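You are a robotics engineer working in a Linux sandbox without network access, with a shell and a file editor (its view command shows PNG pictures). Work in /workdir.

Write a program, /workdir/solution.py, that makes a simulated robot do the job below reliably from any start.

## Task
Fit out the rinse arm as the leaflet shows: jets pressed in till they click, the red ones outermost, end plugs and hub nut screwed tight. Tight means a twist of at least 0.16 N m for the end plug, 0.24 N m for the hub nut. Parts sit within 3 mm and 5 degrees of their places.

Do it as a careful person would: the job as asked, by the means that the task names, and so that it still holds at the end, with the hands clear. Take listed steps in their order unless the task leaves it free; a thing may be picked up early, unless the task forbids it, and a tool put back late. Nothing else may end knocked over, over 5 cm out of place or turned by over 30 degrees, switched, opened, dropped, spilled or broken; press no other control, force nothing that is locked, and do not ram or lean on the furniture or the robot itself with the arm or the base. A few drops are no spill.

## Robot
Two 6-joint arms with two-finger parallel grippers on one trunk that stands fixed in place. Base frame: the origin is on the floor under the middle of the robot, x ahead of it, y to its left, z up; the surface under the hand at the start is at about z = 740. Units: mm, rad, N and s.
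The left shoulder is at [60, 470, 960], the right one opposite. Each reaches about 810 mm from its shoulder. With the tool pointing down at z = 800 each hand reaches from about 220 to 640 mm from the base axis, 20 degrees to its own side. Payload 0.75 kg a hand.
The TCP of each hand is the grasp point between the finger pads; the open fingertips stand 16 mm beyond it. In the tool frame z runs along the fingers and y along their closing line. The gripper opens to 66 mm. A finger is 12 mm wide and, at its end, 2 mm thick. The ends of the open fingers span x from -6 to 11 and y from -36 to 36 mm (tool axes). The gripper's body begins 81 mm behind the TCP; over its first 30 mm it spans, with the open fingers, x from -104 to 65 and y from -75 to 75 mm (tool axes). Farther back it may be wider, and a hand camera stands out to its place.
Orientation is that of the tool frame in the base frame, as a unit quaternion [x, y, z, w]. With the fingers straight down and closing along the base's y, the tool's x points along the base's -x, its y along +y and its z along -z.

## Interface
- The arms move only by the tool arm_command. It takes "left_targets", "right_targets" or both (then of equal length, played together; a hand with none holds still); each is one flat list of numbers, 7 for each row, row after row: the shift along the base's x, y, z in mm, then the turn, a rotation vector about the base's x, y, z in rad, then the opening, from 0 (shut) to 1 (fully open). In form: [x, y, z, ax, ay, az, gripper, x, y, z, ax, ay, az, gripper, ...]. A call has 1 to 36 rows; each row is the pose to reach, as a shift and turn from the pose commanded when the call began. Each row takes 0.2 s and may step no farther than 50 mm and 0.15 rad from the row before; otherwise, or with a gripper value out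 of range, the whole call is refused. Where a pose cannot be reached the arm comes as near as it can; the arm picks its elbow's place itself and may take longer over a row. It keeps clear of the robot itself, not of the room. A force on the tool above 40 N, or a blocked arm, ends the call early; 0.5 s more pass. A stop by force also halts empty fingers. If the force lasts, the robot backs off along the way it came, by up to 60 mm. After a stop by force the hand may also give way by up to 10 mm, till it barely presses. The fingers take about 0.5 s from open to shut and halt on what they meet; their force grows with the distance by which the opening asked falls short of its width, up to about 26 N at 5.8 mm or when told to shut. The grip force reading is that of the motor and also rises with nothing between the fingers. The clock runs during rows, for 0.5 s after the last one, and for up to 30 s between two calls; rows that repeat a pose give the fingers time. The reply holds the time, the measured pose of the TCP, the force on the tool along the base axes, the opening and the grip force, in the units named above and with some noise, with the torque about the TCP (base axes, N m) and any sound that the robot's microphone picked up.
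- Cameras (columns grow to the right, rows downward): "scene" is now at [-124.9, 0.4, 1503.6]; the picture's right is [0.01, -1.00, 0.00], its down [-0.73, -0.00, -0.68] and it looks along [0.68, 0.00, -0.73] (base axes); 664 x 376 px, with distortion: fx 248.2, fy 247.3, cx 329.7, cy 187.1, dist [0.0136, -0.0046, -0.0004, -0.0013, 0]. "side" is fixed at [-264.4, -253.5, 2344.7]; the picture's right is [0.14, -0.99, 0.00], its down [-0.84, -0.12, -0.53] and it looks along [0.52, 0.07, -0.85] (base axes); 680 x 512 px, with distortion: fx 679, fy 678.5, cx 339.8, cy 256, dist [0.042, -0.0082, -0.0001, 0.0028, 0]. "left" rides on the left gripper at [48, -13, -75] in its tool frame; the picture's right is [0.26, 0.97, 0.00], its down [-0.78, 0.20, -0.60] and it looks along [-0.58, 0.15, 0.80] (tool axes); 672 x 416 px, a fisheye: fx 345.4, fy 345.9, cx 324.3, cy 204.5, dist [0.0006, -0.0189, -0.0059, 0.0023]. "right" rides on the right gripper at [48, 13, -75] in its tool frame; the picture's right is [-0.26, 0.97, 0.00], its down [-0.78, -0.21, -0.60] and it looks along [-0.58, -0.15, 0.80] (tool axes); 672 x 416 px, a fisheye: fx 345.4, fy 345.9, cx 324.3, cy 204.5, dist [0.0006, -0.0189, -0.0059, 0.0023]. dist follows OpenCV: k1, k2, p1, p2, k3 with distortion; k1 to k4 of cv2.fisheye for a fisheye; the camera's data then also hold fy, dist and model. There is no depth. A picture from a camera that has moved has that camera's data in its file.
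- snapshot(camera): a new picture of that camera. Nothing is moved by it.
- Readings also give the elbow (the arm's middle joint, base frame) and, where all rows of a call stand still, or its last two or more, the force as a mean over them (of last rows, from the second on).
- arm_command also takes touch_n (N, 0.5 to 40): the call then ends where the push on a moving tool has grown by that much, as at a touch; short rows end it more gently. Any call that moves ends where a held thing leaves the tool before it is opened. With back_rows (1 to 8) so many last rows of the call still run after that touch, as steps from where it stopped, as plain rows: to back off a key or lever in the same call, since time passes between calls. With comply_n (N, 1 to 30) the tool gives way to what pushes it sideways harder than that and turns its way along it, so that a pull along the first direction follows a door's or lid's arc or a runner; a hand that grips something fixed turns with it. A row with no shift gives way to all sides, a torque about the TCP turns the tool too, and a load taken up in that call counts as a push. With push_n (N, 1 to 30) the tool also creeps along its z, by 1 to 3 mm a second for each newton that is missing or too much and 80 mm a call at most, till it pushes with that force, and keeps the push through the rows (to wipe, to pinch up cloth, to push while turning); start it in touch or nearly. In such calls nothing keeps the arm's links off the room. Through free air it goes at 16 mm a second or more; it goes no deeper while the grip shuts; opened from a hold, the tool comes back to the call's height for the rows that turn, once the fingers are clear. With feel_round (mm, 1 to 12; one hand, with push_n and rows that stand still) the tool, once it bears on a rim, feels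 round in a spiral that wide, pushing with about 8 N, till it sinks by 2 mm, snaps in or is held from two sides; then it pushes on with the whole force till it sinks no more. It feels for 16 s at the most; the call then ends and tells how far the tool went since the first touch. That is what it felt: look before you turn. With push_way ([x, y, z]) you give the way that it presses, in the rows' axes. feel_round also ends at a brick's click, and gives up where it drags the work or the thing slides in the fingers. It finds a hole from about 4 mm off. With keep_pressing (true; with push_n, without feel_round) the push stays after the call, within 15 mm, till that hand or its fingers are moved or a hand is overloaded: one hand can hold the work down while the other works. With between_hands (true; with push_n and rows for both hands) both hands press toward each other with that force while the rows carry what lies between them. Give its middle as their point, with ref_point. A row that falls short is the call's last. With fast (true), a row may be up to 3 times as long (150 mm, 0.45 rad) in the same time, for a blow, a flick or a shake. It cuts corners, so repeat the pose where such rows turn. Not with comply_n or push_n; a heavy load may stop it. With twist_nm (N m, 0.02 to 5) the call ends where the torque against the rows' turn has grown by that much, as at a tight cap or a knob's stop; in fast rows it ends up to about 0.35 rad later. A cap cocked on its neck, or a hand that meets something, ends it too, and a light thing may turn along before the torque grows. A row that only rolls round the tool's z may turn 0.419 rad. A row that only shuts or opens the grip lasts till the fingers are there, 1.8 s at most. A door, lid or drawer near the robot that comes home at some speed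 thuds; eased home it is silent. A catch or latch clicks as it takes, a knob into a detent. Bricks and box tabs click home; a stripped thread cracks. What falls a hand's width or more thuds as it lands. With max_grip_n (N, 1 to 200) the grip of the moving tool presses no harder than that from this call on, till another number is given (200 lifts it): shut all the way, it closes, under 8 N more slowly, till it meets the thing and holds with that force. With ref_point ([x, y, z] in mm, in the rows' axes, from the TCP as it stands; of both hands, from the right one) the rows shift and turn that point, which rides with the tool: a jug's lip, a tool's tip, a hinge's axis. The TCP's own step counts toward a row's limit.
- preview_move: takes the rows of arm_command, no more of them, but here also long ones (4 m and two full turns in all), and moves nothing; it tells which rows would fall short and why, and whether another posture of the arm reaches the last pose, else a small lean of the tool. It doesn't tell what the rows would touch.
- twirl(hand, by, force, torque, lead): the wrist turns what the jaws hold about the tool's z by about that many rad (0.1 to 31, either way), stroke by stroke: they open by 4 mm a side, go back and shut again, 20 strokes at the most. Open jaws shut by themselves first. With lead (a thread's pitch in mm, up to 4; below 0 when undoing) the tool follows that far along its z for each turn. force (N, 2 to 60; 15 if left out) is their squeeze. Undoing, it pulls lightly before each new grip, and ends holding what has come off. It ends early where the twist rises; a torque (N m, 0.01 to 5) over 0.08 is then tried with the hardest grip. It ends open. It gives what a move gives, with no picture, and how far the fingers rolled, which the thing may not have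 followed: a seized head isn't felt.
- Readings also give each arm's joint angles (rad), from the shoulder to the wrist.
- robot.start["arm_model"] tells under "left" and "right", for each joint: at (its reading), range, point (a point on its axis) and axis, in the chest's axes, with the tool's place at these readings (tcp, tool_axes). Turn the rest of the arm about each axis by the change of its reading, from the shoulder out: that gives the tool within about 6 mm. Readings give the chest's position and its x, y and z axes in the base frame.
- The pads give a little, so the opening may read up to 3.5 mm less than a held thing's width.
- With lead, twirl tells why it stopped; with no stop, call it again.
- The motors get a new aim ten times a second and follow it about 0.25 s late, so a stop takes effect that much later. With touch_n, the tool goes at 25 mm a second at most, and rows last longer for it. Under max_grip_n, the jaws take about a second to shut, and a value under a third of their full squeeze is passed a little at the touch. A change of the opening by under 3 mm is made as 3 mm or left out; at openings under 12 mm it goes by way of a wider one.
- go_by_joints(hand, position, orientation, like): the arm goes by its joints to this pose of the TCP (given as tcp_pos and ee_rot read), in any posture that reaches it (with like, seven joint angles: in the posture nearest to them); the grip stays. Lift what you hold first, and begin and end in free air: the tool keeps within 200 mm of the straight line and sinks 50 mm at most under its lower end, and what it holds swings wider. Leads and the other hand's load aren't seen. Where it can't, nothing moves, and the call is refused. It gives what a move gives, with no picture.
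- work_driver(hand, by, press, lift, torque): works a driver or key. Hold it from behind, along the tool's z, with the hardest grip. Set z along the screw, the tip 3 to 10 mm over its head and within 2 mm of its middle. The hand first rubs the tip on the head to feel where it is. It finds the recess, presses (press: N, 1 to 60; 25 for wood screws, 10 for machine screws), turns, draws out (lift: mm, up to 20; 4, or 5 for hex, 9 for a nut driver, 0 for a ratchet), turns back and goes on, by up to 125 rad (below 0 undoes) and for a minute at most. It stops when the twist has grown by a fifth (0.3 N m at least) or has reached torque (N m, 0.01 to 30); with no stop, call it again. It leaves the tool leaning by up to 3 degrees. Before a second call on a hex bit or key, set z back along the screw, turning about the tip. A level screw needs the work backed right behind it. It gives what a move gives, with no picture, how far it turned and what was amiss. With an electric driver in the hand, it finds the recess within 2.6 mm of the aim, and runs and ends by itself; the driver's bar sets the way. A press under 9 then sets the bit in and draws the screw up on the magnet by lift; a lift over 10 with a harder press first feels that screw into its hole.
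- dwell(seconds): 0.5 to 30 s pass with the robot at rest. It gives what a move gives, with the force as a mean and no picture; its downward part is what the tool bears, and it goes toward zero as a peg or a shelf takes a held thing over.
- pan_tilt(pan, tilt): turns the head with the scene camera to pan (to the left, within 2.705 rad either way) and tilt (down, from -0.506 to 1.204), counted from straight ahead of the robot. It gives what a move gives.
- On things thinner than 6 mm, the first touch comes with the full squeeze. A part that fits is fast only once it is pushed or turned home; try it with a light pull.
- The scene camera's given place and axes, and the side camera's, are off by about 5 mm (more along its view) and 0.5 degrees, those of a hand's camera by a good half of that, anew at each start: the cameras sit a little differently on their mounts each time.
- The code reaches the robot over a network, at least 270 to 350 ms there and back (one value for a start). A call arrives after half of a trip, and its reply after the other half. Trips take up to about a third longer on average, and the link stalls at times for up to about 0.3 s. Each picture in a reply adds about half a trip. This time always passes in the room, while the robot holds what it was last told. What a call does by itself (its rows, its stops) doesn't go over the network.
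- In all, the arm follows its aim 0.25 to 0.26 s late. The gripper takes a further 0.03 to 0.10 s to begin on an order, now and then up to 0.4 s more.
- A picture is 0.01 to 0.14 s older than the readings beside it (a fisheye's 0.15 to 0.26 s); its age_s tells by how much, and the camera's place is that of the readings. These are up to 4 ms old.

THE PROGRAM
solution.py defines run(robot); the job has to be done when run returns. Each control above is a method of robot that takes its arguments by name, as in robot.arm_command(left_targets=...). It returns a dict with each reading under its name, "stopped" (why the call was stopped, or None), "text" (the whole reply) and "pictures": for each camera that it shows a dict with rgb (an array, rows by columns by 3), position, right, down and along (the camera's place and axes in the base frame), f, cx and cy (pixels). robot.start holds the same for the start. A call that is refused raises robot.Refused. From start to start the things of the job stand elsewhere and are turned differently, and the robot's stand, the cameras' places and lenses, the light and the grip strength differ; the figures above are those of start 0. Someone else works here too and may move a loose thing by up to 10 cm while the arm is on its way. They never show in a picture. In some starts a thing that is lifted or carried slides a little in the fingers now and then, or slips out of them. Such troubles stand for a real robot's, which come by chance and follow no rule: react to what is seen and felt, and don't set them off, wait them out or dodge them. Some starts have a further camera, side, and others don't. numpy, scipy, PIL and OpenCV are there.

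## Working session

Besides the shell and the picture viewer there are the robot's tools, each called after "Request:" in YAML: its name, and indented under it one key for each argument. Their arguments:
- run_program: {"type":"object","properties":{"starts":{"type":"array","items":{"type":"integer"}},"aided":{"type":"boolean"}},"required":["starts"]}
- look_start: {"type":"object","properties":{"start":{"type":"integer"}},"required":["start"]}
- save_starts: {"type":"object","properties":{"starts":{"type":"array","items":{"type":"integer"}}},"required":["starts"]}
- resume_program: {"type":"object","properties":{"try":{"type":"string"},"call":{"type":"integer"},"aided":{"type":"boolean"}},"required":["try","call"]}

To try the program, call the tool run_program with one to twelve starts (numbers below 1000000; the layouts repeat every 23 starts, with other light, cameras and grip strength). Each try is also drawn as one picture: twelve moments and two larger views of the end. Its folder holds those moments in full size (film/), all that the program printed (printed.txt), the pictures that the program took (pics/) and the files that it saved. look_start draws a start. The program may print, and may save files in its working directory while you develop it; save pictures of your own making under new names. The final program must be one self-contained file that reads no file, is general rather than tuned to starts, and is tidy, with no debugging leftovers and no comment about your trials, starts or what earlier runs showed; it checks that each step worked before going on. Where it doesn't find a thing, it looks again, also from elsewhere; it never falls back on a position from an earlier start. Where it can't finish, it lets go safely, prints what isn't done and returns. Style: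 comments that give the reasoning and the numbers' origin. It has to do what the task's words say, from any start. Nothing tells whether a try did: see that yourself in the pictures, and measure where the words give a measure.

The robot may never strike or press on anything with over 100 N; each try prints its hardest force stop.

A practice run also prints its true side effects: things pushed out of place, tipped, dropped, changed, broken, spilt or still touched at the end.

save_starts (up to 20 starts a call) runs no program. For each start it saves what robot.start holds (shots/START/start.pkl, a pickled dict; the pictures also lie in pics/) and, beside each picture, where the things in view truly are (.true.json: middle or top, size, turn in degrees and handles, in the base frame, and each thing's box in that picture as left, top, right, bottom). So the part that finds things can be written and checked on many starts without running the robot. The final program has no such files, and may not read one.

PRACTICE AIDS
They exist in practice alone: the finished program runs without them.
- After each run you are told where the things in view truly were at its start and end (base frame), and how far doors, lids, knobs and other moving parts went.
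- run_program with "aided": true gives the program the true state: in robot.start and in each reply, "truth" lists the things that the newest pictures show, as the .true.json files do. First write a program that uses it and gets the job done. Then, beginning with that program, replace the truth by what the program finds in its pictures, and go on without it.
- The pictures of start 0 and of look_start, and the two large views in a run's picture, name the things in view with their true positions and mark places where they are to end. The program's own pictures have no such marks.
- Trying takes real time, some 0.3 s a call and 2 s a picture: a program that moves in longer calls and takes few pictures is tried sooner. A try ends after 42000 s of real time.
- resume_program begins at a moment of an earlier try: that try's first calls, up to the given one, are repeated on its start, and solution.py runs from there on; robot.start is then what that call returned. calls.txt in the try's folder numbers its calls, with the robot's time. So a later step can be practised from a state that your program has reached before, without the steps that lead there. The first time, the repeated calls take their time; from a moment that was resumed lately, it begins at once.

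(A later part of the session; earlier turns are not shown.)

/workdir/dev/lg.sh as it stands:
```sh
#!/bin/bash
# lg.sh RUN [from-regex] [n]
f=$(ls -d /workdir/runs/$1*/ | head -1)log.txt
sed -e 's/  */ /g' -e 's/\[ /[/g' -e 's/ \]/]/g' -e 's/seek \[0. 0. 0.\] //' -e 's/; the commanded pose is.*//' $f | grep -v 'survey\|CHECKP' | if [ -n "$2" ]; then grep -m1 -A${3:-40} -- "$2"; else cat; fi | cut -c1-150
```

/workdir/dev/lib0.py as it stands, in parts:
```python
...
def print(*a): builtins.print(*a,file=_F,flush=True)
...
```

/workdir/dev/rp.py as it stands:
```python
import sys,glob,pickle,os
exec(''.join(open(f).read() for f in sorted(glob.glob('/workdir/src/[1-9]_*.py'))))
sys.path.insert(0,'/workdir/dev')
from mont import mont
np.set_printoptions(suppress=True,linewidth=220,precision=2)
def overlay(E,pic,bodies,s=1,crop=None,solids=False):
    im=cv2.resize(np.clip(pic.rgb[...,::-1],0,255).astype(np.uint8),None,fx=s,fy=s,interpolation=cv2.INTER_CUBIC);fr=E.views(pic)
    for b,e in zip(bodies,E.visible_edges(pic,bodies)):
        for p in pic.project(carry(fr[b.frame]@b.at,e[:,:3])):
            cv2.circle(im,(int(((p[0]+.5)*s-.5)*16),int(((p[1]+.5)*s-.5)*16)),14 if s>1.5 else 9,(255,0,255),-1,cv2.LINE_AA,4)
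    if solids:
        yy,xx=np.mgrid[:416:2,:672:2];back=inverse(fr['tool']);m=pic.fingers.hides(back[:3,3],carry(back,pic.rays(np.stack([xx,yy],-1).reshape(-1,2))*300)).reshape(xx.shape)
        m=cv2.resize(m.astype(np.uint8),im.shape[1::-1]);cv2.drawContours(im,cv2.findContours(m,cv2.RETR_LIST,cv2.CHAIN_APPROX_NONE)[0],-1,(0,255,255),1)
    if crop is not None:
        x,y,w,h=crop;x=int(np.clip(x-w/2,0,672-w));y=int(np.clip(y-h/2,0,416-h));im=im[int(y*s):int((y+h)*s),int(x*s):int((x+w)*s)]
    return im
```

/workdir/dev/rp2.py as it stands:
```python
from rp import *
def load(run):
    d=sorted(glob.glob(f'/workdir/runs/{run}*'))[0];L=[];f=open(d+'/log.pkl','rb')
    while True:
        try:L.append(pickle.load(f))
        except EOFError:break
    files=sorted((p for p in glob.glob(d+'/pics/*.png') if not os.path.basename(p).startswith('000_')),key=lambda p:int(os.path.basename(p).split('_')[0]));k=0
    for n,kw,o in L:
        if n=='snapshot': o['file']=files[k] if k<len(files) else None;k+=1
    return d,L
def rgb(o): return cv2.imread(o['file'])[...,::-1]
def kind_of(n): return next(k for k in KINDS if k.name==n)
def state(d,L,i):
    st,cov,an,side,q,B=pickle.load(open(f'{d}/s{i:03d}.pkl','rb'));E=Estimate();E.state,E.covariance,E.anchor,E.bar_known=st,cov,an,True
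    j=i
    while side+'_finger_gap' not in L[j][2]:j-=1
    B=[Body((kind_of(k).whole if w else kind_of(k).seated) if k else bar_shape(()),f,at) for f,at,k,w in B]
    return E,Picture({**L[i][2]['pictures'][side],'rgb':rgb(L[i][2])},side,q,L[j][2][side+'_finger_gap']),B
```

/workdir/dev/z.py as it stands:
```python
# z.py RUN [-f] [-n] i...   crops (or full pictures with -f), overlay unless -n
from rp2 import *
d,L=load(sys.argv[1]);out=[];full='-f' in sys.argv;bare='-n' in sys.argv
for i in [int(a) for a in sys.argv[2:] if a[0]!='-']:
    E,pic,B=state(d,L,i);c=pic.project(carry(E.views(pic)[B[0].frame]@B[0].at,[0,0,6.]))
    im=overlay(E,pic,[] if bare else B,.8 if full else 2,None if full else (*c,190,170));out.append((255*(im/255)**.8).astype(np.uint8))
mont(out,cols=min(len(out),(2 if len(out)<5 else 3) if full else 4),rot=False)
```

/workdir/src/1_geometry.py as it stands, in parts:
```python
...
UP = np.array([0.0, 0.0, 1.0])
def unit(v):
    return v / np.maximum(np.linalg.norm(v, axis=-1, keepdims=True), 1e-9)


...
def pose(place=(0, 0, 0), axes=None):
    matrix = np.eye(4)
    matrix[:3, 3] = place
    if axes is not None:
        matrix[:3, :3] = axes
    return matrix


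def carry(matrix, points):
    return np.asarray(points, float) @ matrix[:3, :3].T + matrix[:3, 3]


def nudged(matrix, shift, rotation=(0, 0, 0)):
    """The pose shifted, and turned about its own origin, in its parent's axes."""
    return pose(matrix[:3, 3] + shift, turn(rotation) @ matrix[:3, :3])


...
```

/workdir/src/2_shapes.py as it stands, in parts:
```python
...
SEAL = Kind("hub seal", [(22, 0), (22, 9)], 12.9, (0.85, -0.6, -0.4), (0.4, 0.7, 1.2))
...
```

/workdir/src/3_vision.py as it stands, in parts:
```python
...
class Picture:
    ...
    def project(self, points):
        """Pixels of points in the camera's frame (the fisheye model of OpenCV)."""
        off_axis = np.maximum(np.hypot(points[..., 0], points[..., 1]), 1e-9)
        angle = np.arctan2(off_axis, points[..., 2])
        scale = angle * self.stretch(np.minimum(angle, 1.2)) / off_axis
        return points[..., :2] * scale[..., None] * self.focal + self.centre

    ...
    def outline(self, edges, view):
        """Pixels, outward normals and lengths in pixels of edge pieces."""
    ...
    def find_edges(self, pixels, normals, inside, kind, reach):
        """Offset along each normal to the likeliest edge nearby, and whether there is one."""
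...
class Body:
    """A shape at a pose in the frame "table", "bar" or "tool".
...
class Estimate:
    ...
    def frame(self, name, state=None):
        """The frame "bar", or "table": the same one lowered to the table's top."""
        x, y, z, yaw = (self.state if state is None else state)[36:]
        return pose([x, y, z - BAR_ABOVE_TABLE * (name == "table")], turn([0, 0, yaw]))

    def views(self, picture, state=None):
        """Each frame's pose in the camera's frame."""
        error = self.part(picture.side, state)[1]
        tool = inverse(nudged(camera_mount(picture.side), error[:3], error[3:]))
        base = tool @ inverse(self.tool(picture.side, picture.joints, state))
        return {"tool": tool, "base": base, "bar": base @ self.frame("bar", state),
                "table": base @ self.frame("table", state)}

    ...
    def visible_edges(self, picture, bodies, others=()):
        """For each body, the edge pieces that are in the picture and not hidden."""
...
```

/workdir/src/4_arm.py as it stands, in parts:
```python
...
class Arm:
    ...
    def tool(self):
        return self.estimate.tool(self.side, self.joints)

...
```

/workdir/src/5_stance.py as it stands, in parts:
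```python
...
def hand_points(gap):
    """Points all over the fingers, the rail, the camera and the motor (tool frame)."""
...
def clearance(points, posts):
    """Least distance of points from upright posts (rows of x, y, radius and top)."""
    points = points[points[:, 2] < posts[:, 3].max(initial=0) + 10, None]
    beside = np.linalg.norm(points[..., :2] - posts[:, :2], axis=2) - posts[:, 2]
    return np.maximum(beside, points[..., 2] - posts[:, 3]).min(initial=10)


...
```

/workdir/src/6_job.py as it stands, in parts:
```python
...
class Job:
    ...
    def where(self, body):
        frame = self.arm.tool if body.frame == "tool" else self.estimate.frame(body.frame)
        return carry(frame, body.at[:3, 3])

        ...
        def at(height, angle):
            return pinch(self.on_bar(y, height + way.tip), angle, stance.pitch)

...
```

```bash
cd /workdir/dev; ./lg.sh 026_start2 'STEP hub seal' 40 | grep -v spot | sed -n '2,32p' | cut -c1-120; echo; ./lg.sh 026_start3 'STEP hub seal' 40 | grep -v spot | sed -n '12,26p' | cut -c1-120; ./lg.sh 026_start2 | grep -B3 -A9 -m1 TROUBLE | grep -v spot| cut -c1-120
```

```text
hand over [330. 0. 737.03] 0.18 0.05 30.0 [-35.02 -95.12]
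140 table [42.1 285.9 -0.6] lean[0. 0.] T[-8. -4. 3.] 0 sup 1.00/742 moved [1.46 0.3 -0.58]
142 table [41.9 286. -0.5] lean[0. 0.] T[-7. -4. 3.] 0 sup 0.99/885 moved [-0.22 0.02 0.07]
 approach [0.53 -0.14 -0.41]
146 table [42.1 286. -0.6] lean[0. 0.] T[-8. -4. 3.] 0 sup 0.99/1015 moved [0.17 0. -0.06]
 gap 39.7
150 held [7.3 0.1 19.] lean[-0.1 -0.3] T[-7. -5. 3.] 0 sup 0.81/901 moved [-0.08 0.08 -0.34]
stance right 0.05 22.0 [74.91 31.26] [331.73 -1.06 737.19]
166 table [-261. 147.1 0.3] lean[0. 0.] T[-7. -2. 2.] 0 sup 0.98/745 moved [-0.35 0.33 0.35]
168 table [-260.9 147.2 0.1] lean[0. 0.] T[-7. -2. 2.] 0 sup 0.99/968 moved [0.09 0.05 -0.27]
 approach [0.25 0.54 -0.33]
172 table [-261. 147.3 -0.1] lean[0. 0.] T[-7. -2. 2.] 0 sup 0.99/1173 moved [-0.1 0.13 -0.15]
 gap 41.0
176 held [7.4 0. 18.9] lean[-0.1 0.5] T[-8. -2. 3.] 0 sup 0.87/1022 moved [0.52 0.02 -0.42]
178 held [8.5 0.4 16.5] lean[2.4 1.9] T[-8. -3. -1.] 0 sup 0.68/1137 0.78/951 moved [1.07 0.35 -2.43]
191 bar [0.9 0.1 15.4] lean[1.4 -4.9] T[-8. -4. 4.] 19 sup 0.34/845 0.82/957 moved [0.86 0.1 -2.59]
!!! TROUBLE the hub seal is not where it was thought to be
=== STEP hub seal 0 414.1
196 bar [0.1 0. 14.2] lean[3.9 -4.5] T[-7. -4. 5.] 19 sup 0.36/663 0.84/895 moved [0.09 0. -3.85]
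!!! TROUBLE no hub seal is to be seen
=== STEP hub seal 0 524.9
241 bar [0.3 0.1 13.8] lean[3.9 -3.8] T[-7. -4. 6.] 19 sup 0.35/659 0.81/851 moved [0.34 0.08 -4.21]
!!! TROUBLE no hub seal is to be seen
=== STEP hub seal 0 644.0
286 bar [0.2 -0.1 13.8] lean[3.5 -4.4] T[-7. -4. 6.] 19 sup 0.36/663 0.85/891 moved [0.24 -0.07 -4.2]
!!! TROUBLE no hub seal is to be seen
=== STEP hub seal 0 762.9
331 bar [0. -0.1 14.3] lean[4.2 -4.1] T[-7. -4. 5.] 19 sup 0.33/660 0.84/879 moved [0.01 -0.11 -3.68]
!!! TROUBLE no hub seal is to be seen
=== STEP hub seal 0 881.7
376 bar [-0. -0.1 14.4] lean[4.1 -4.2] T[-7. -4. 5.] 19 sup 0.31/683 0.81/904 moved [-0.01 -0.11 -3.61]

 approach [0.07 -0.23 -2.15]
129 table [-276.7 163.6 -0.8] lean[0. 0.] T[-1. -3. 2.] 0 sup 0.98/1116 moved [0.12 -0.08 -0.07]
 gap 40.6
133 held [5.5 0. 17.6] lean[-0.2 0.3] T[-1. -4. 3.] 1 sup 0.84/975 moved [-0.05 0.01 -0.23]
135 held [7.2 0.5 14.1] lean[2.4 1.7] T[-0. -6. -1.] 1 sup 0.69/1103 0.79/1016 moved [1.68 0.47 -3.55]
150 bar [0.6 0.1 14.9] lean[-0.8 -0.3] T[-1. -6. 3.] 17 sup 0.38/861 0.85/1000 moved [0.62 0.05 -3.09]
!!! TROUBLE the hub seal is not where it was thought to be
=== STEP hub seal 0 326.4
155 bar [-0.2 -0.1 14.1] lean[1.1 1.] T[-1. -6. 4.] 17 sup 0.34/682 0.87/953 moved [-0.16 -0.15 -3.87]
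!!! TROUBLE no hub seal is to be seen
=== STEP hub seal 0 440.1
200 bar [-0.5 -0.4 14.3] lean[1.6 1.1] T[-1. -6. 3.] 17 sup 0.36/665 0.90/928 moved [-0.51 -0.39 -3.73]
!!! TROUBLE no hub seal is to be seen
=== STEP hub seal 0 561.0
245 bar [-0.6 -0.6 14.7] lean[1.1 1.5] T[-1. -5. 3.] 17 sup 0.38/693 0.89/963 moved [-0.61 -0.59 -3.3]
hand over [330. 0. 736.03] 0.04 0.04 22.0 [-43.45 -45.12]
39 table [-51.7 356.2 0.] lean[0. 0.] T[-93. 18. 4.] 0 sup 0.00/448 moved [0. 0. 0.]
!!! TROUBLE the bearing bush is not where it was thought to be
=== STEP bearing bush 0 97.1
45 bar [-2. -0.9 13.8] lean[-1.3 -0.4] T[-144. 375. -44.] 0 sup 0.24/517 0.91/1053 moved [-1.97 -0.9 5.84]
hand over [330. 0. 735.98] 0.13 0.04 22.0 [-71.22 -45.12]
65 table [-136.5 378.8 0.4] lean[0. 0.] T[-8. -4. 3.] 0 sup 0.98/452 moved [0.18 0.86 0.4]
67 table [-136.4 378.7 0.3] lean[0. 0.] T[-8. -4. 3.] 0 sup 0.99/549 moved [0.05 -0.07 -0.13]
 approach [0.24 -0.06 0.33]
71 table [-136.6 378.6 0.1] lean[0. 0.] T[-8. -4. 3.] 0 sup 0.93/651 moved [-0.19 -0.1 -0.18]
 gap 23.5
```

```bash
cd /workdir/dev; cat > t8.py <<'E'
from rp2 import *
from scipy.optimize import least_squares
for run,i in(('025',99),('025',128),('026_start2',150),('026_start2',176),('026_start3',133)):
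    d,L=load(run);E,pic,B=state(d,L,i);side=pic.side;gap=L[i-1][2][side+'_finger_gap']
    ax=unit(B[0].at[:3,2]);y=unit(np.array([0,1.,0])-ax*ax[1]);R=np.column_stack([np.cross(y,ax),y,ax]);at=pose(B[0].at[:3,3],R)
    p=np.array([0,0,0,0,0,1,.95,1,.95]);V=E.views(pic)['tool']
    def pts(p,e):
        r=np.hypot(e[:,0],e[:,1]);s=np.where(r[:,None]>15,[p[5],p[6],1],[p[7],p[8],1]);return carry(V@nudged(at,p[:3],[p[3],p[4],0]),e[:,:3]*s)
    e=E.visible_edges(pic,[Body(SEAL.whole,'tool',at@np.diag([1,.93,1,1]))])[0]
    for reach in(8,5,3,2,2):
        px=pic.project(pts(p,e));n=pic.outline(e,V@at)[1];o,f=pic.find_edges(px,n,e[:,9],SEAL,reach);t=px+o[:,None]*n
        r=least_squares(lambda q:np.r_[((pic.project(pts(q,e))-t)*n).sum(1)[f],q[:3]*.3,q[3:5]*20],p,loss='cauchy',f_scale=.4);p=r.x
    print(run,i,gap,'shift',p[:3],'outer',p[5:7]*22,'bore',p[7:9]*12.9,np.abs(r.fun).mean().round(2))
E
python t8.py; ./lg.sh 026_start4 | grep -B7 -A2 'TROUBLE' | grep -v spot | head -34 | cut -c1-130; python z.py 026_start2 176 178 191 196
```

```text
025 99 40.5 shift [ 2.73 -0.7  -4.66] outer [21.55 20.5 ] bore [13.02 12.2 ] 0.22
025 128 41.0 shift [ 0.75  0.17 -1.39] outer [22.38 21.44] bore [13.26 12.76] 0.22
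026_start2 150 40.6 shift [-0.09  0.02  0.2 ] outer [22.03 20.49] bore [13.16 12.14] 0.17
026_start2 176 41.0 shift [-0.2  -0.03  0.44] outer [21.84 21.23] bore [12.77 12.58] 0.19
026_start3 133 40.6 shift [-0.06 -0.05  0.17] outer [21.98 20.92] bore [13.04 12.45] 0.19
=== STEP hub seal 0 217.8
hand over [310. 40. 738.09] 0.29 0.01 34.0 [-26.15 -99.83]
104 table [86.5 320.6 0.5] lean[0. 0.] T[3. -4. 1.] 0 sup 0.99/651 moved [1.07 1.84 0.55]
106 table [86.7 320.8 0.3] lean[0. 0.] T[3. -4. 1.] 0 sup 0.99/920 moved [0.15 0.23 -0.28]
 approach [-0.46 -0.4 -1.83]
112 table [86.8 320.7 0.5] lean[0. 0.] T[2. -4. 1.] 0 sup 1.00/1058 moved [0.18 -0.07 0.22]
 gap 49.0
!!! TROUBLE the fingers missed the hub seal
=== STEP hub seal 0 252.6
119 bar [-10.4 -4.4 19.7] lean[0.3 -0.6] T[98. 322. -52.] 0 sup 0.45/563 0.91/1054 moved [-10.4 -4.43 1.68]
--
 press 24 [0.57 -0.53 0.43] [1.3 0.3 29.] 32.8
 press 28 [0.5 -0.72 0.42] [5.5 3.6 30.6] 32.8
201 bar [-0.5 -0.6 10.] lean[0. 0.2] T[-0. -3. 2.] 0 sup 0.94/612 0.86/1053 moved [-0.52 -0.64 0.]
=== STEP hub cover 0 446.2
stance right 0.0 26.0 [-0.76 31.59] [674.77 -478.14 738.08]
204 table [87.8 -330.8 -0.5] lean[0. 0.] T[-2. -4. 2.] 0 sup 0.94/602 moved [0.34 0.63 -0.46]
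206 table [93.4 -323.2 -0.5] lean[0. 0.] T[41. 20. 2.] 0 sup 0.05/872 moved [5.56 7.67 0.01]
!!! TROUBLE the hub cover is not where it was thought to be
=== STEP hub cover 0 457.4
211 bar [1.3 1. 21.6] lean[-0.2 -0.3] T[136. -304. -54.] 0 sup 0.13/675 0.89/890 moved [1.31 1.01 0.63]
--
 press 8 [-0.07 -0.52 0.96] [-0.2 0.4 14.5] 16.6
 >> 712 heard: snap
 press 12 [-0.53 -0.31 0.18] [1.3 1.4 12.7] 16.6
716 bar [-0.1 -135.2 -0.2] lean[-0.2 0.3] T[-1. -3. 3.] 0 sup 0.98/242 0.90/747 moved [-0.09 -0.16 -0.21]
=== STEP red jet 135 1426.5
stance right 0.93 42.0 [81.9 16.13] [437.96 11.98 753.48]
719 table [-149.2 143.9 16.] lean[0. 0.] T[151. -51. 21.] 0 sup 0.31/109 moved [-3.63 -16.93 -0.02]
!!! TROUBLE the red jet is not where it was thought to be
=== STEP red jet 135 1435.1
724 bar [-0.1 134.4 -1.1] lean[-0.1 -0.3] T[1. -43. 4.] 0 sup 0.16/154 0.91/440 moved [-0.11 -0.56 -1.63]
!!! TROUBLE no red jet is to be seen
=== STEP red jet 135 1555.6
```

View /tmp/m.png

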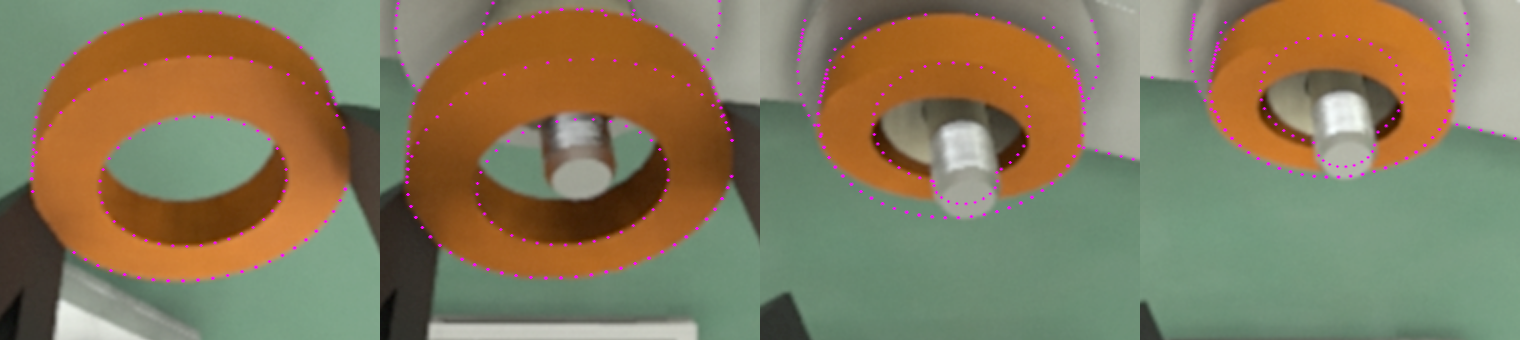

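```bash
cd /workdir/dev; python - <<'E'
from rp2 import *
d,L=load('026_start4');last={}
for i,(n,k,o) in enumerate(L):
    for t in o.get('truth') or []:
        if 'rack' in t['name'] or 'red' in t['name']:
            key=t['name']+('' if 'rack' in t['name'] else str(t['centre'][1]>-200));v=(tuple(np.round(np.array(t['centre'])/4)),round(t['yaw']/4),round(t.get('tilt',0)/10))
            if last.get(key)!=v and key not in('red drive jetFalse',): print(i,t['name'],t['centre'],t['yaw'],t.get('tilt'))
            last[key]=v
E
```

```text
0 red drive jet [439.0, 9.0, 760.0] -74.0 0
0 left jet rack [430.0, 38.0, 748.0] -74.0 0
0 right jet rack [499.0, -373.0, 748.0] -93.0 0
646 red drive jet [268.0, -90.0, 751.0] -67.0 91
647 red drive jet [268.0, -90.0, 749.0] -68.0 90
```

```bash
cd /workdir/dev; ./lg.sh 026_start4 'STEP blue jet 55' 32 | grep -v 'spot\|press' | cut -c1-120;  python - <<'E'
from rp2 import *
d,L=load('026_start4')
for i in range(632,647):
    n,k,o=L[i]
    if n!='snapshot': print(i,o['right_tcp_pos'],o['right_force'],o['right_finger_gap'])
    else: print(i,[(t['name'][:6],t['centre'],t.get('tilt')) for t in o['truth'] if 'red' in t['name'] or 'left' in t['name']])
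E
```

```text
=== STEP blue jet 55 1207.5
stance right 0.79 42.0 [83.32 -14.25] [450.72 -31.11 752.98]
605 table [-132.9 117.5 15.9] lean[0. 0.] T[1. -3. 3.] 0 sup 0.98/182 moved [0.02 -0.06 -0.1]
607 table [-133. 117. 15.7] lean[0. 0.] T[1. -2. 3.] 0 sup 0.97/225 moved [-0.05 -0.47 -0.22]
 approach [0.41 0.05 -0.63]
611 table [-132.8 116.9 16.] lean[0. 0.] T[1. -2. 2.] 0 sup 0.96/269 moved [0.18 -0.14 0.37]
 gap 16.6
615 held [7.8 -0.1 18.8] lean[-1.4 -1.1] T[0. -2. 3.] 1 sup 0.94/214 moved [-0.09 -0.15 0.02]
617 held [8. -0.2 18.8] lean[1.4 -0.7] T[-0. -2. 3.] 2 sup 0.95/216 0.94/1065 moved [0.19 -0.02 -0.03]
625 held [8. -0.2 18.8] lean[0.5 0.7] T[-0. -3. 3.] 1 sup 0.67/224 0.91/1165 moved [0.02 -0.01 0.02]
 entered? jet 42 [0.26 -0.28 1.05] True [-0.49 -0.34 -1.12]
 >> 629 heard: snap
633 bar [0.3 54.6 -0.2] lean[0.1 -0.2] T[-0. -3. 3.] 0 sup 0.95/232 0.84/687 moved [0.34 -0.41 -0.2]
=== STEP blue jet 95 1270.3
stance right 0.59 38.0 [90.24 13.56] [424.72 55.62 753.26]
636 table [-158.3 202.8 15.8] lean[0. 0.] T[1. -2. 2.] 0 sup 1.00/185 moved [-0.05 -1.42 -0.23]
638 table [-158.5 202.7 15.8] lean[0. 0.] T[1. -2. 2.] 0 sup 0.96/219 moved [-0.2 -0.1 0.03]
 approach [-0.45 0.78 -1.53]
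645 table [-157.5 203.3 16.] lean[0. 0.] T[1. -2. 2.] 0 sup 0.94/271 moved [1.07 0.59 0.22]
 gap 16.2
649 held [6.5 0. 18.9] lean[-0.4 -1.5] T[1. -1. 3.] 0 sup 0.91/203 moved [-0.55 0.01 0.53]
651 held [8.8 -0. 22.6] lean[1. -0.1] T[0. -3. 2.] 2 sup 0.97/216 0.94/1065 moved [2.32 -0.03 3.74]
663 held [9.1 0.1 22.4] lean[1.2 1.2] T[0. -3. 3.] 1 sup 0.74/216 0.90/886 moved [0.25 0.07 -0.24]
 entered? jet 39 [-0.3 -0.23 2.18] True [-0.05 0.42 -2.91]
 >> 668 heard: snap
672 bar [0.2 95. -0.2] lean[0.5 0.1] T[-0. -3. 3.] 0 sup 0.99/222 0.86/663 moved [0.25 -0.02 -0.23]
632 [579.8, -101.8, 824.7] [3.7, 4.8, -4.8] 27.4
633 [('red dr', [439.0, 9.0, 760.0], 0), ('red dr', [499.0, -388.0, 760.0], 0), ('left j', [430.0, 38.0, 748.0], 0)]
634 [429.7, 44.8, 857.2] [0.9, -0.8, 2.7] 35.3
635 [431.1, 25.3, 837.7] [11.9, 10.1, -4.9] 35.3
636 [('red dr', [439.0, 9.0, 760.0], 0), ('red dr', [499.0, -388.0, 760.0], 0), ('left j', [430.0, 38.0, 748.0], 0)]
637 [430.9, 34.6, 805.0] [-7.3, -7.8, 3.7] 35.3
638 [('red dr', [439.0, 9.0, 760.0], 0), ('red dr', [499.0, -388.0, 760.0], 0), ('left j', [430.0, 38.0, 748.0], 0)]
639 [430.5, 42.8, 785.2] [-6.6, -8.2, 3.4] 35.3
640 [432.4, 45.3, 781.6] [-1.0, -1.2, 3.4] 35.3
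641 [431.7, 45.1, 780.0] [-1.0, -1.1, 3.1] 35.3
642 [429.5, 43.9, 777.6] [-4.5, -4.2, 2.6] 35.3
643 [429.6, 43.8, 777.3] [-5.0, -5.1, 3.0] 35.3
644 [430.4, 44.5, 776.6] [-1.6, -3.5, 4.6] 35.6
645 [('red dr', [439.0, 10.0, 760.0], 0), ('red dr', [499.0, -388.0, 760.0], 0), ('left j', [431.0, 39.0, 748.0], 0)]
646 [430.9, 44.6, 776.9] [-3.1, -3.7, 3.0] 16.2
```

```bash
cd /workdir/dev; python z.py 026_start4 -f -n 638 645; python - <<'E'
from rp2 import *
d,L=load('026_start4');E,pic,B=state(d,L,645);T=E.tool('right',pic.joints);p=carry(E.frame('table'),B[0].at[:3,3]);red=p+[13,-43,0]
print('blue in tool',carry(inverse(T),p),'red top in tool',carry(inverse(T),red+17.2*UP),carry(inverse(T),red+11.5*UP+[0,8.8,0]))
for g in(35,25,16): print(g,clearance(carry(T,hand_points(g)),np.array([[*red[:2],8.85,red[2]+17.2]])))
E
```

```text
blue in tool [ 7.03 -1.49 18.33] red top in tool [ 30.49 -14.76 -21.52] [ 27.01 -14.7  -11.63]
35 8.952683082846306
25 8.122524097501172
16 8.499753302573554
```

```bash
cd /workdir; wc -l src/*.py dev/*; cat src/1_geometry.py src/2_shapes.py
```

```text
   115 src/1_geometry.py
   154 src/2_shapes.py
   384 src/3_vision.py
   210 src/4_arm.py
    83 src/5_stance.py
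   527 src/6_job.py
   115 dev/ba.py
  1462 dev/ba_005_start0.pkl
  1228 dev/ba_005_start3.pkl
     6 dev/build.sh
    35 dev/cam.py
    25 dev/cols.py
    14 dev/e1.py
    13 dev/e2.py
    21 dev/e3.py
    13 dev/e4.py
     9 dev/e5.py
     6 dev/e6.py
    13 dev/e7.py
    31 dev/fitdyn.py
    14 dev/fitdyn2.py
    15 dev/fitdyn3.py
    30 dev/fiterr.py
    49 dev/fitfing.py
    40 dev/fitprof.py
    19 dev/grid.py
    16 dev/jd.py
    36 dev/kin.py
     4 dev/lg.sh
    50 dev/lib0.py
    18 dev/mont.py
    57 dev/rec.py
    16 dev/rp.py
    18 dev/rp2.py
    10 dev/t1.py
    18 dev/t2.py
     9 dev/t3.py
    20 dev/t4.py
    11 dev/t5.py
     8 dev/t6.py
     6 dev/t7.py
    13 dev/t8.py
    23 dev/t9.py
    93 dev/xlib.py
     7 dev/z.py
  5064 total
import cv2
import numpy as np
from numpy.linalg import inv as inverse
from scipy import ndimage
from scipy.spatial import ConvexHull
from scipy.spatial.transform import Rotation

# ----------------------------------------------------------------------------
# Poses (4 x 4 matrices, mm) and the arms' kinematics
# ----------------------------------------------------------------------------

UP = np.array([0.0, 0.0, 1.0])


def unit(v):
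    return v / np.maximum(np.linalg.norm(v, axis=-1, keepdims=True), 1e-9)


def turn(vector):
    return cv2.Rodrigues(np.array(vector, float))[0]


def turn_between(start, end):
    """Rotation vector that takes one pose's axes to the other's."""
    return Rotation.from_matrix(end[:3, :3] @ start[:3, :3].T).as_rotvec()


def pose(place=(0, 0, 0), axes=None):
    matrix = np.eye(4)
    matrix[:3, 3] = place
    if axes is not None:
        matrix[:3, :3] = axes
    return matrix


def carry(matrix, points):
    return np.asarray(points, float) @ matrix[:3, :3].T + matrix[:3, 3]


def nudged(matrix, shift, rotation=(0, 0, 0)):
    """The pose shifted, and turned about its own origin, in its parent's axes."""
    return pose(matrix[:3, 3] + shift, turn(rotation) @ matrix[:3, :3])


def raised(matrix, height):
    return nudged(matrix, height * UP)


def heading(yaw):
    return np.array([np.cos(yaw), np.sin(yaw), 0.0])


def tool_axes(yaw, pitch):
    """Fingers down and closing level, their tips leaning by pitch toward yaw."""
    return turn([0, 0, yaw]) @ turn([0, np.pi - pitch, 0])


# The link lengths and joint signs are those of robot.start["arm_model"],
# written as a closed form so that the inverse is exact.
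SHOULDER = {"left": np.array([60.0, 470, 960]), "right": np.array([60.0, -470, 960])}
JOINT_SIGNS = {"left": np.array([-1.0, 1, 1, -1, 1, -1]), "right": np.ones(6)}
UPPER_ARM = np.array([60.0, 0, 300])
FOREARM = 300.0
WRIST_TO_TCP = 199.7
FLANGE = np.array([[0.0, 0, 1], [0, 1, 0], [-1, 0, 0]])


def chain(side, q):
    """The tool's pose, and the direction of and a point on each joint's axis."""
    base = turn([0, 0, q[0]])
    elbow = SHOULDER[side] + base @ turn([0, q[1], 0]) @ UPPER_ARM
    fore = base @ turn([0, q[1] + q[2] - np.pi / 2, 0])
    wrist = elbow + fore[:, 0] * FOREARM
    rolled = fore @ turn([q[3], 0, 0])
    hand = rolled @ turn([0, q[4], 0]) @ turn([q[5], 0, 0])
    axes = np.array([UP, base[:, 1], base[:, 1], fore[:, 0], rolled[:, 1], hand[:, 0]])
    points = np.array([SHOULDER[side], SHOULDER[side], elbow, wrist, wrist, wrist])
    return pose(wrist + hand[:, 0] * WRIST_TO_TCP, hand @ FLANGE), axes, points


def jacobian(side, q, point=None):
    """Shift of a point that rides with the tool, and the tool's turn, per joint."""
    tool, axes, points = chain(side, q)
    point = tool[:3, 3] if point is None else point
    return np.vstack([np.cross(axes, point - points).T, axes.T])


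def wrist_offset(side, tool):
    return tool[:3, 3] - tool[:3, 2] * WRIST_TO_TCP - SHOULDER[side]


def solve_joints(side, tool):
    """Joint angles with the elbow up; beyond reach, those of the stretched arm."""
    wrist = wrist_offset(side, tool)
    upper = np.linalg.norm(UPPER_ARM)
    cosine = (wrist @ wrist - upper ** 2 - FOREARM ** 2) / (2 * upper * FOREARM)
    bend = np.arccos(np.clip(cosine, -1, 0.99))
    lean = np.arctan2(np.hypot(*wrist[:2]), wrist[2])
    lean -= np.arctan2(FOREARM * np.sin(bend), upper + FOREARM * np.cos(bend))
    crank = np.arctan2(UPPER_ARM[0], UPPER_ARM[2])
    swing = np.arctan2(wrist[1], wrist[0])
    fore = turn([0, 0, swing]) @ turn([0, lean + bend - np.pi / 2, 0])
    m = fore.T @ tool[:3, :3] @ FLANGE.T
    return np.array([swing, lean - crank, bend + crank, np.arctan2(m[1, 0], -m[2, 0]),
                     np.arccos(np.clip(m[0, 0], -1, 1)), np.arctan2(m[0, 1], m[0, 2])])


def camera_mount(side):
    """The hand camera in the tool's frame (x right, y down, z along), as designed."""
    s = 1 if side == "right" else -1
    along = unit(np.array([-0.5768, -0.1538 * s, 0.8023]))
    down = unit(np.cross(along, [-0.2573 * s, 0.9663, 0]))
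    return pose([48.3, 12.8 * s, -75], np.column_stack([np.cross(down, along), down, along]))


# ----------------------------------------------------------------------------
# Shapes: the edges that are matched in pictures and the solids that hide them
# ----------------------------------------------------------------------------

def ring(radius, z, count=24, centre=(0, 0)):
    angle = np.linspace(0, 2 * np.pi, count, endpoint=False)
    return np.column_stack([centre[0] + radius * np.cos(angle),
                            centre[1] + radius * np.sin(angle), np.full(count, z)])


def box(xs, ys, zs):
    return np.array([(x, y, z) for x in xs for y in ys for z in zs], float)


# An edge is a table with a row for each short piece of it: a point, the step to the
# next point, the direction out of the thing, and what lies on the inner side.
ANYTHING, DARK, OWN_COLOUR = 0, 1, 2


def line_edge(start, end, count, outward=(0, 0, 0), inside=ANYTHING):
    step = np.subtract(end, start) / count
    points = start + (np.arange(count)[:, None] + 0.5) * step
    return np.hstack([points, np.tile([*step, *outward, inside], (count, 1))])


def rim_edge(radius, z, centre=(0, 0), inside=ANYTHING):
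    count = int(12 + 2 * radius)
    outward = ring(1, 0, count)
    step = np.cross(UP, outward) * 2 * np.pi * radius / count
    return np.column_stack([ring(radius, z, count, centre), step, outward, np.full(count, inside)])


class Shape:
    """Edges that are always there, a turned profile of (radius, z), and convex solids."""

    def __init__(self, edges=(), profile=(), solids=(), margin=-0.3, kind=None):
        self.fixed_edges, self.kind = np.vstack([np.zeros((0, 10)), *edges]), kind
        self.profile = np.reshape(profile, (-1, 2)).astype(float)
        self.walls = [(*a, *b) for a, b in zip(profile, profile[1:]) if b[1] > a[1]]
        self.corners = [np.vstack([ring(r0, z0), ring(r1, z1)]) for r0, z0, r1, z1 in self.walls]
        self.corners += list(solids)
        # A margin under zero keeps a solid from hiding the edges on its own surface.
        self.planes = [np.unique(ConvexHull(c).equations.round(6), axis=0) - [0, 0, 0, margin]
                       for c in self.corners]

    def edges(self, eye):
        """The fixed edges, and the profile's outline as it is seen from eye."""
        rows = [np.zeros((0, 10))]
        bearing, distance = np.arctan2(eye[1], eye[0]), np.hypot(eye[0], eye[1])
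        for r0, z0, r1, z1 in self.walls:
            radius_at_eye = r0 + (r1 - r0) * (eye[2] - z0) / (z1 - z0)
            if abs(radius_at_eye) < 0.95 * distance:
                for sign in (-1, 1):
                    out = heading(bearing + sign * np.arccos(radius_at_eye / distance))
                    rows.append(line_edge(r0 * out + z0 * UP, r1 * out + z1 * UP,
                                          int(1 + (z1 - z0) / 1.5), out, OWN_COLOUR))
        # A rim is outline where just one of the two faces that meet in it faces the eye.
        runs = np.vstack([(1, 0), np.diff(self.profile, axis=0), (-1, 0)])
        for (radius, z), below, above in zip(self.profile, runs, runs[1:]):
            if below[0] * above[1] > below[1] * above[0]:
                rim = rim_edge(radius, z, inside=OWN_COLOUR)
                ahead = rim[:, 6:8] @ eye[:2] - radius
                first, second = (dz * ahead - dr * (eye[2] - z) for dr, dz in (below, above))
                run = unit(below) + unit(above)
                rim[:, 6:9] = rim[:, 6:9] * run[1] - UP * run[0]
                rows.append(rim[first * second < 0])
        outline = np.vstack(rows)
        # What stands before the thing's own body shows too faintly to be of use.
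        return np.vstack([self.fixed_edges, outline[~self.hides(eye, 2 * outline[:, :3] - eye)]])

    def hides(self, eye, points):
        """Whether the sight line to each point passes through one of the solids."""
        hidden = np.zeros(len(points), bool)
        for planes in self.planes:
            outside = planes[:, :3] @ eye + planes[:, 3]
            rate = (points - eye) @ planes[:, :3].T
            crossing = -outside / np.where(np.abs(rate) < 1e-9, 1e-9, rate)
            enter = np.where(rate < 0, crossing, 0).max(1)
            leave = np.where(rate >= 0, crossing, 1).min(1)
            hidden |= np.maximum(enter, 0) < np.minimum(leave, 1)
        return hidden


def finger_shape(gap):
    """Both fingers in the tool's frame, measured in the hand cameras' pictures.

    The edges are the three that border the gap: the tip, the far inner edge and the
    near outer edge.  The solids (blade and knuckle) are a little too large.
    """
    outline = [((0.5, -0.04, 15.85), (7, 0.08, 16.1), (0, -1, 1)),
               ((-2.02, 0.25, 13), (-14.58, 3.71, -22), (-1, -1, 0)),
               ((9.35, 3.45, 13), (13.23, 11.42, -6), (1, 1, 0))]
    blade = np.vstack([box((-1, 8.5), (0, 2), [16]), box((-14.6, 16.5), (3.7, 18), [-22]),
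                       box((-30, 23), (7, 25), [-60]), box((-22, 22), (7, 25), [-85])])
    knuckle = np.vstack([box((10, 19), (6, 23), [-34]), box((10, 30), (7, 25), (-45, -58))])
    edges, solids = [], []
    for mirror in np.array([(1, 1, 1), (1, -1, 1)]):
        shift = mirror * (0, gap / 2, 0)
        edges += [line_edge(mirror * a + shift, mirror * b + shift, 10, mirror * outward, DARK)
                  for a, b, outward in outline]
        solids += [mirror * blade + shift, mirror * knuckle + shift]
    return Shape(edges, solids=solids, margin=0.4)


# The rinse arm's own frame has its origin on the bar's top under the spindle and
# its y along the bar.  All sizes were measured in the hand cameras' pictures.
BAR_ABOVE_TABLE = 34.0
HUB_TOP = 10.0
SPINDLE_TOP = 42.0
BLUE_HOLES, RED_HOLES, PLUG_HOLES = (-55, -95, 55, 95), (-135, 135), (-187, 187)
HOLES = sorted(BLUE_HOLES + RED_HOLES + PLUG_HOLES)


def bar_shape(filled):
    """The rinse arm without those holes' rims that have been filled."""
    edges = [rim_edge(6.75 if y in PLUG_HOLES else 4.75, 0, (0, y), DARK)
             for y in HOLES if y not in filled]
    edges += [line_edge((18 * x, 32 * y, 0), (18 * x, 160 * y, 0), 40)
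              for x in (-1, 1) for y in (-1, 1)]
    edges.append(rim_edge(12.8, HUB_TOP))
    return Shape(edges, [(27, 0), (27, HUB_TOP), (4.8, HUB_TOP), (4.8, SPINDLE_TOP - 3)])


class Kind:
    """A kind of part.  Its origin is the middle of the face that it rests on.

    colour and spread are the middle and the half axes of its range in colours().
    """

    def __init__(self, name, profile, bore, colour, spread, stem=()):
        self.name, self.colour, self.spread, self.stem = name, colour, spread, bool(stem)
        self.radius, self.height = np.max(profile, axis=0)
        top = [rim_edge(bore, self.height, inside=DARK)] if bore else []
        if not stem:
            top.append(rim_edge(self.radius, self.height))
        self.seated = Shape(top, profile, kind=self)
        self.whole = Shape(top, [*stem, *profile], kind=self)


RACK_TOP = 16.0
JET = [(8.85, 0), (8.85, 11.2), (8.25, 11.8), (6, 11.8), (6, 14.95), (3.85, 17.2)]
JET_STEM = [(3.6, -7.8), (4.4, -6.6), (4.4, 0)]
BUSH = Kind("bearing bush", [(12.4, 0), (12.4, 20)], 5.45, (0.27, 0.03, 0.1), (0.16, 0.3, 0.9))
SEAL = Kind("hub seal", [(22, 0), (22, 9)], 12.9, (0.85, -0.6, -0.4), (0.4, 0.7, 1.2))
COVER = Kind("hub cover", [(25, 0), (25, 8)], 5.45, (0.26, 0.1, 0), (0.15, 0.2, 0.9))
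NUT = Kind("hub nut", [(11, 0), (11, 3.9), (16.1, 3.9), (16.1, 15)], 5.2,
           (0.42, -0.8, -0.3), (0.24, 0.65, 1.2))
BLUE = Kind("blue jet", JET, 1.5, (-0.2, 0.85, -0.4), (0.6, 0.45, 1.2), JET_STEM)
RED = Kind("red jet", JET, 1.5, (1.3, 0.05, -0.8), (0.7, 0.4, 1.4), JET_STEM)
PLUG = Kind("end plug", [(14.2, 0), (14.2, 11.8), (13, 13.4)], 0,
            (0.25, 0.17, -1.1), (0.22, 0.25, 0.85), [(5, -8), (6, -7), (6, 0)])
KINDS = (BUSH, SEAL, COVER, NUT, BLUE, RED, PLUG)
```

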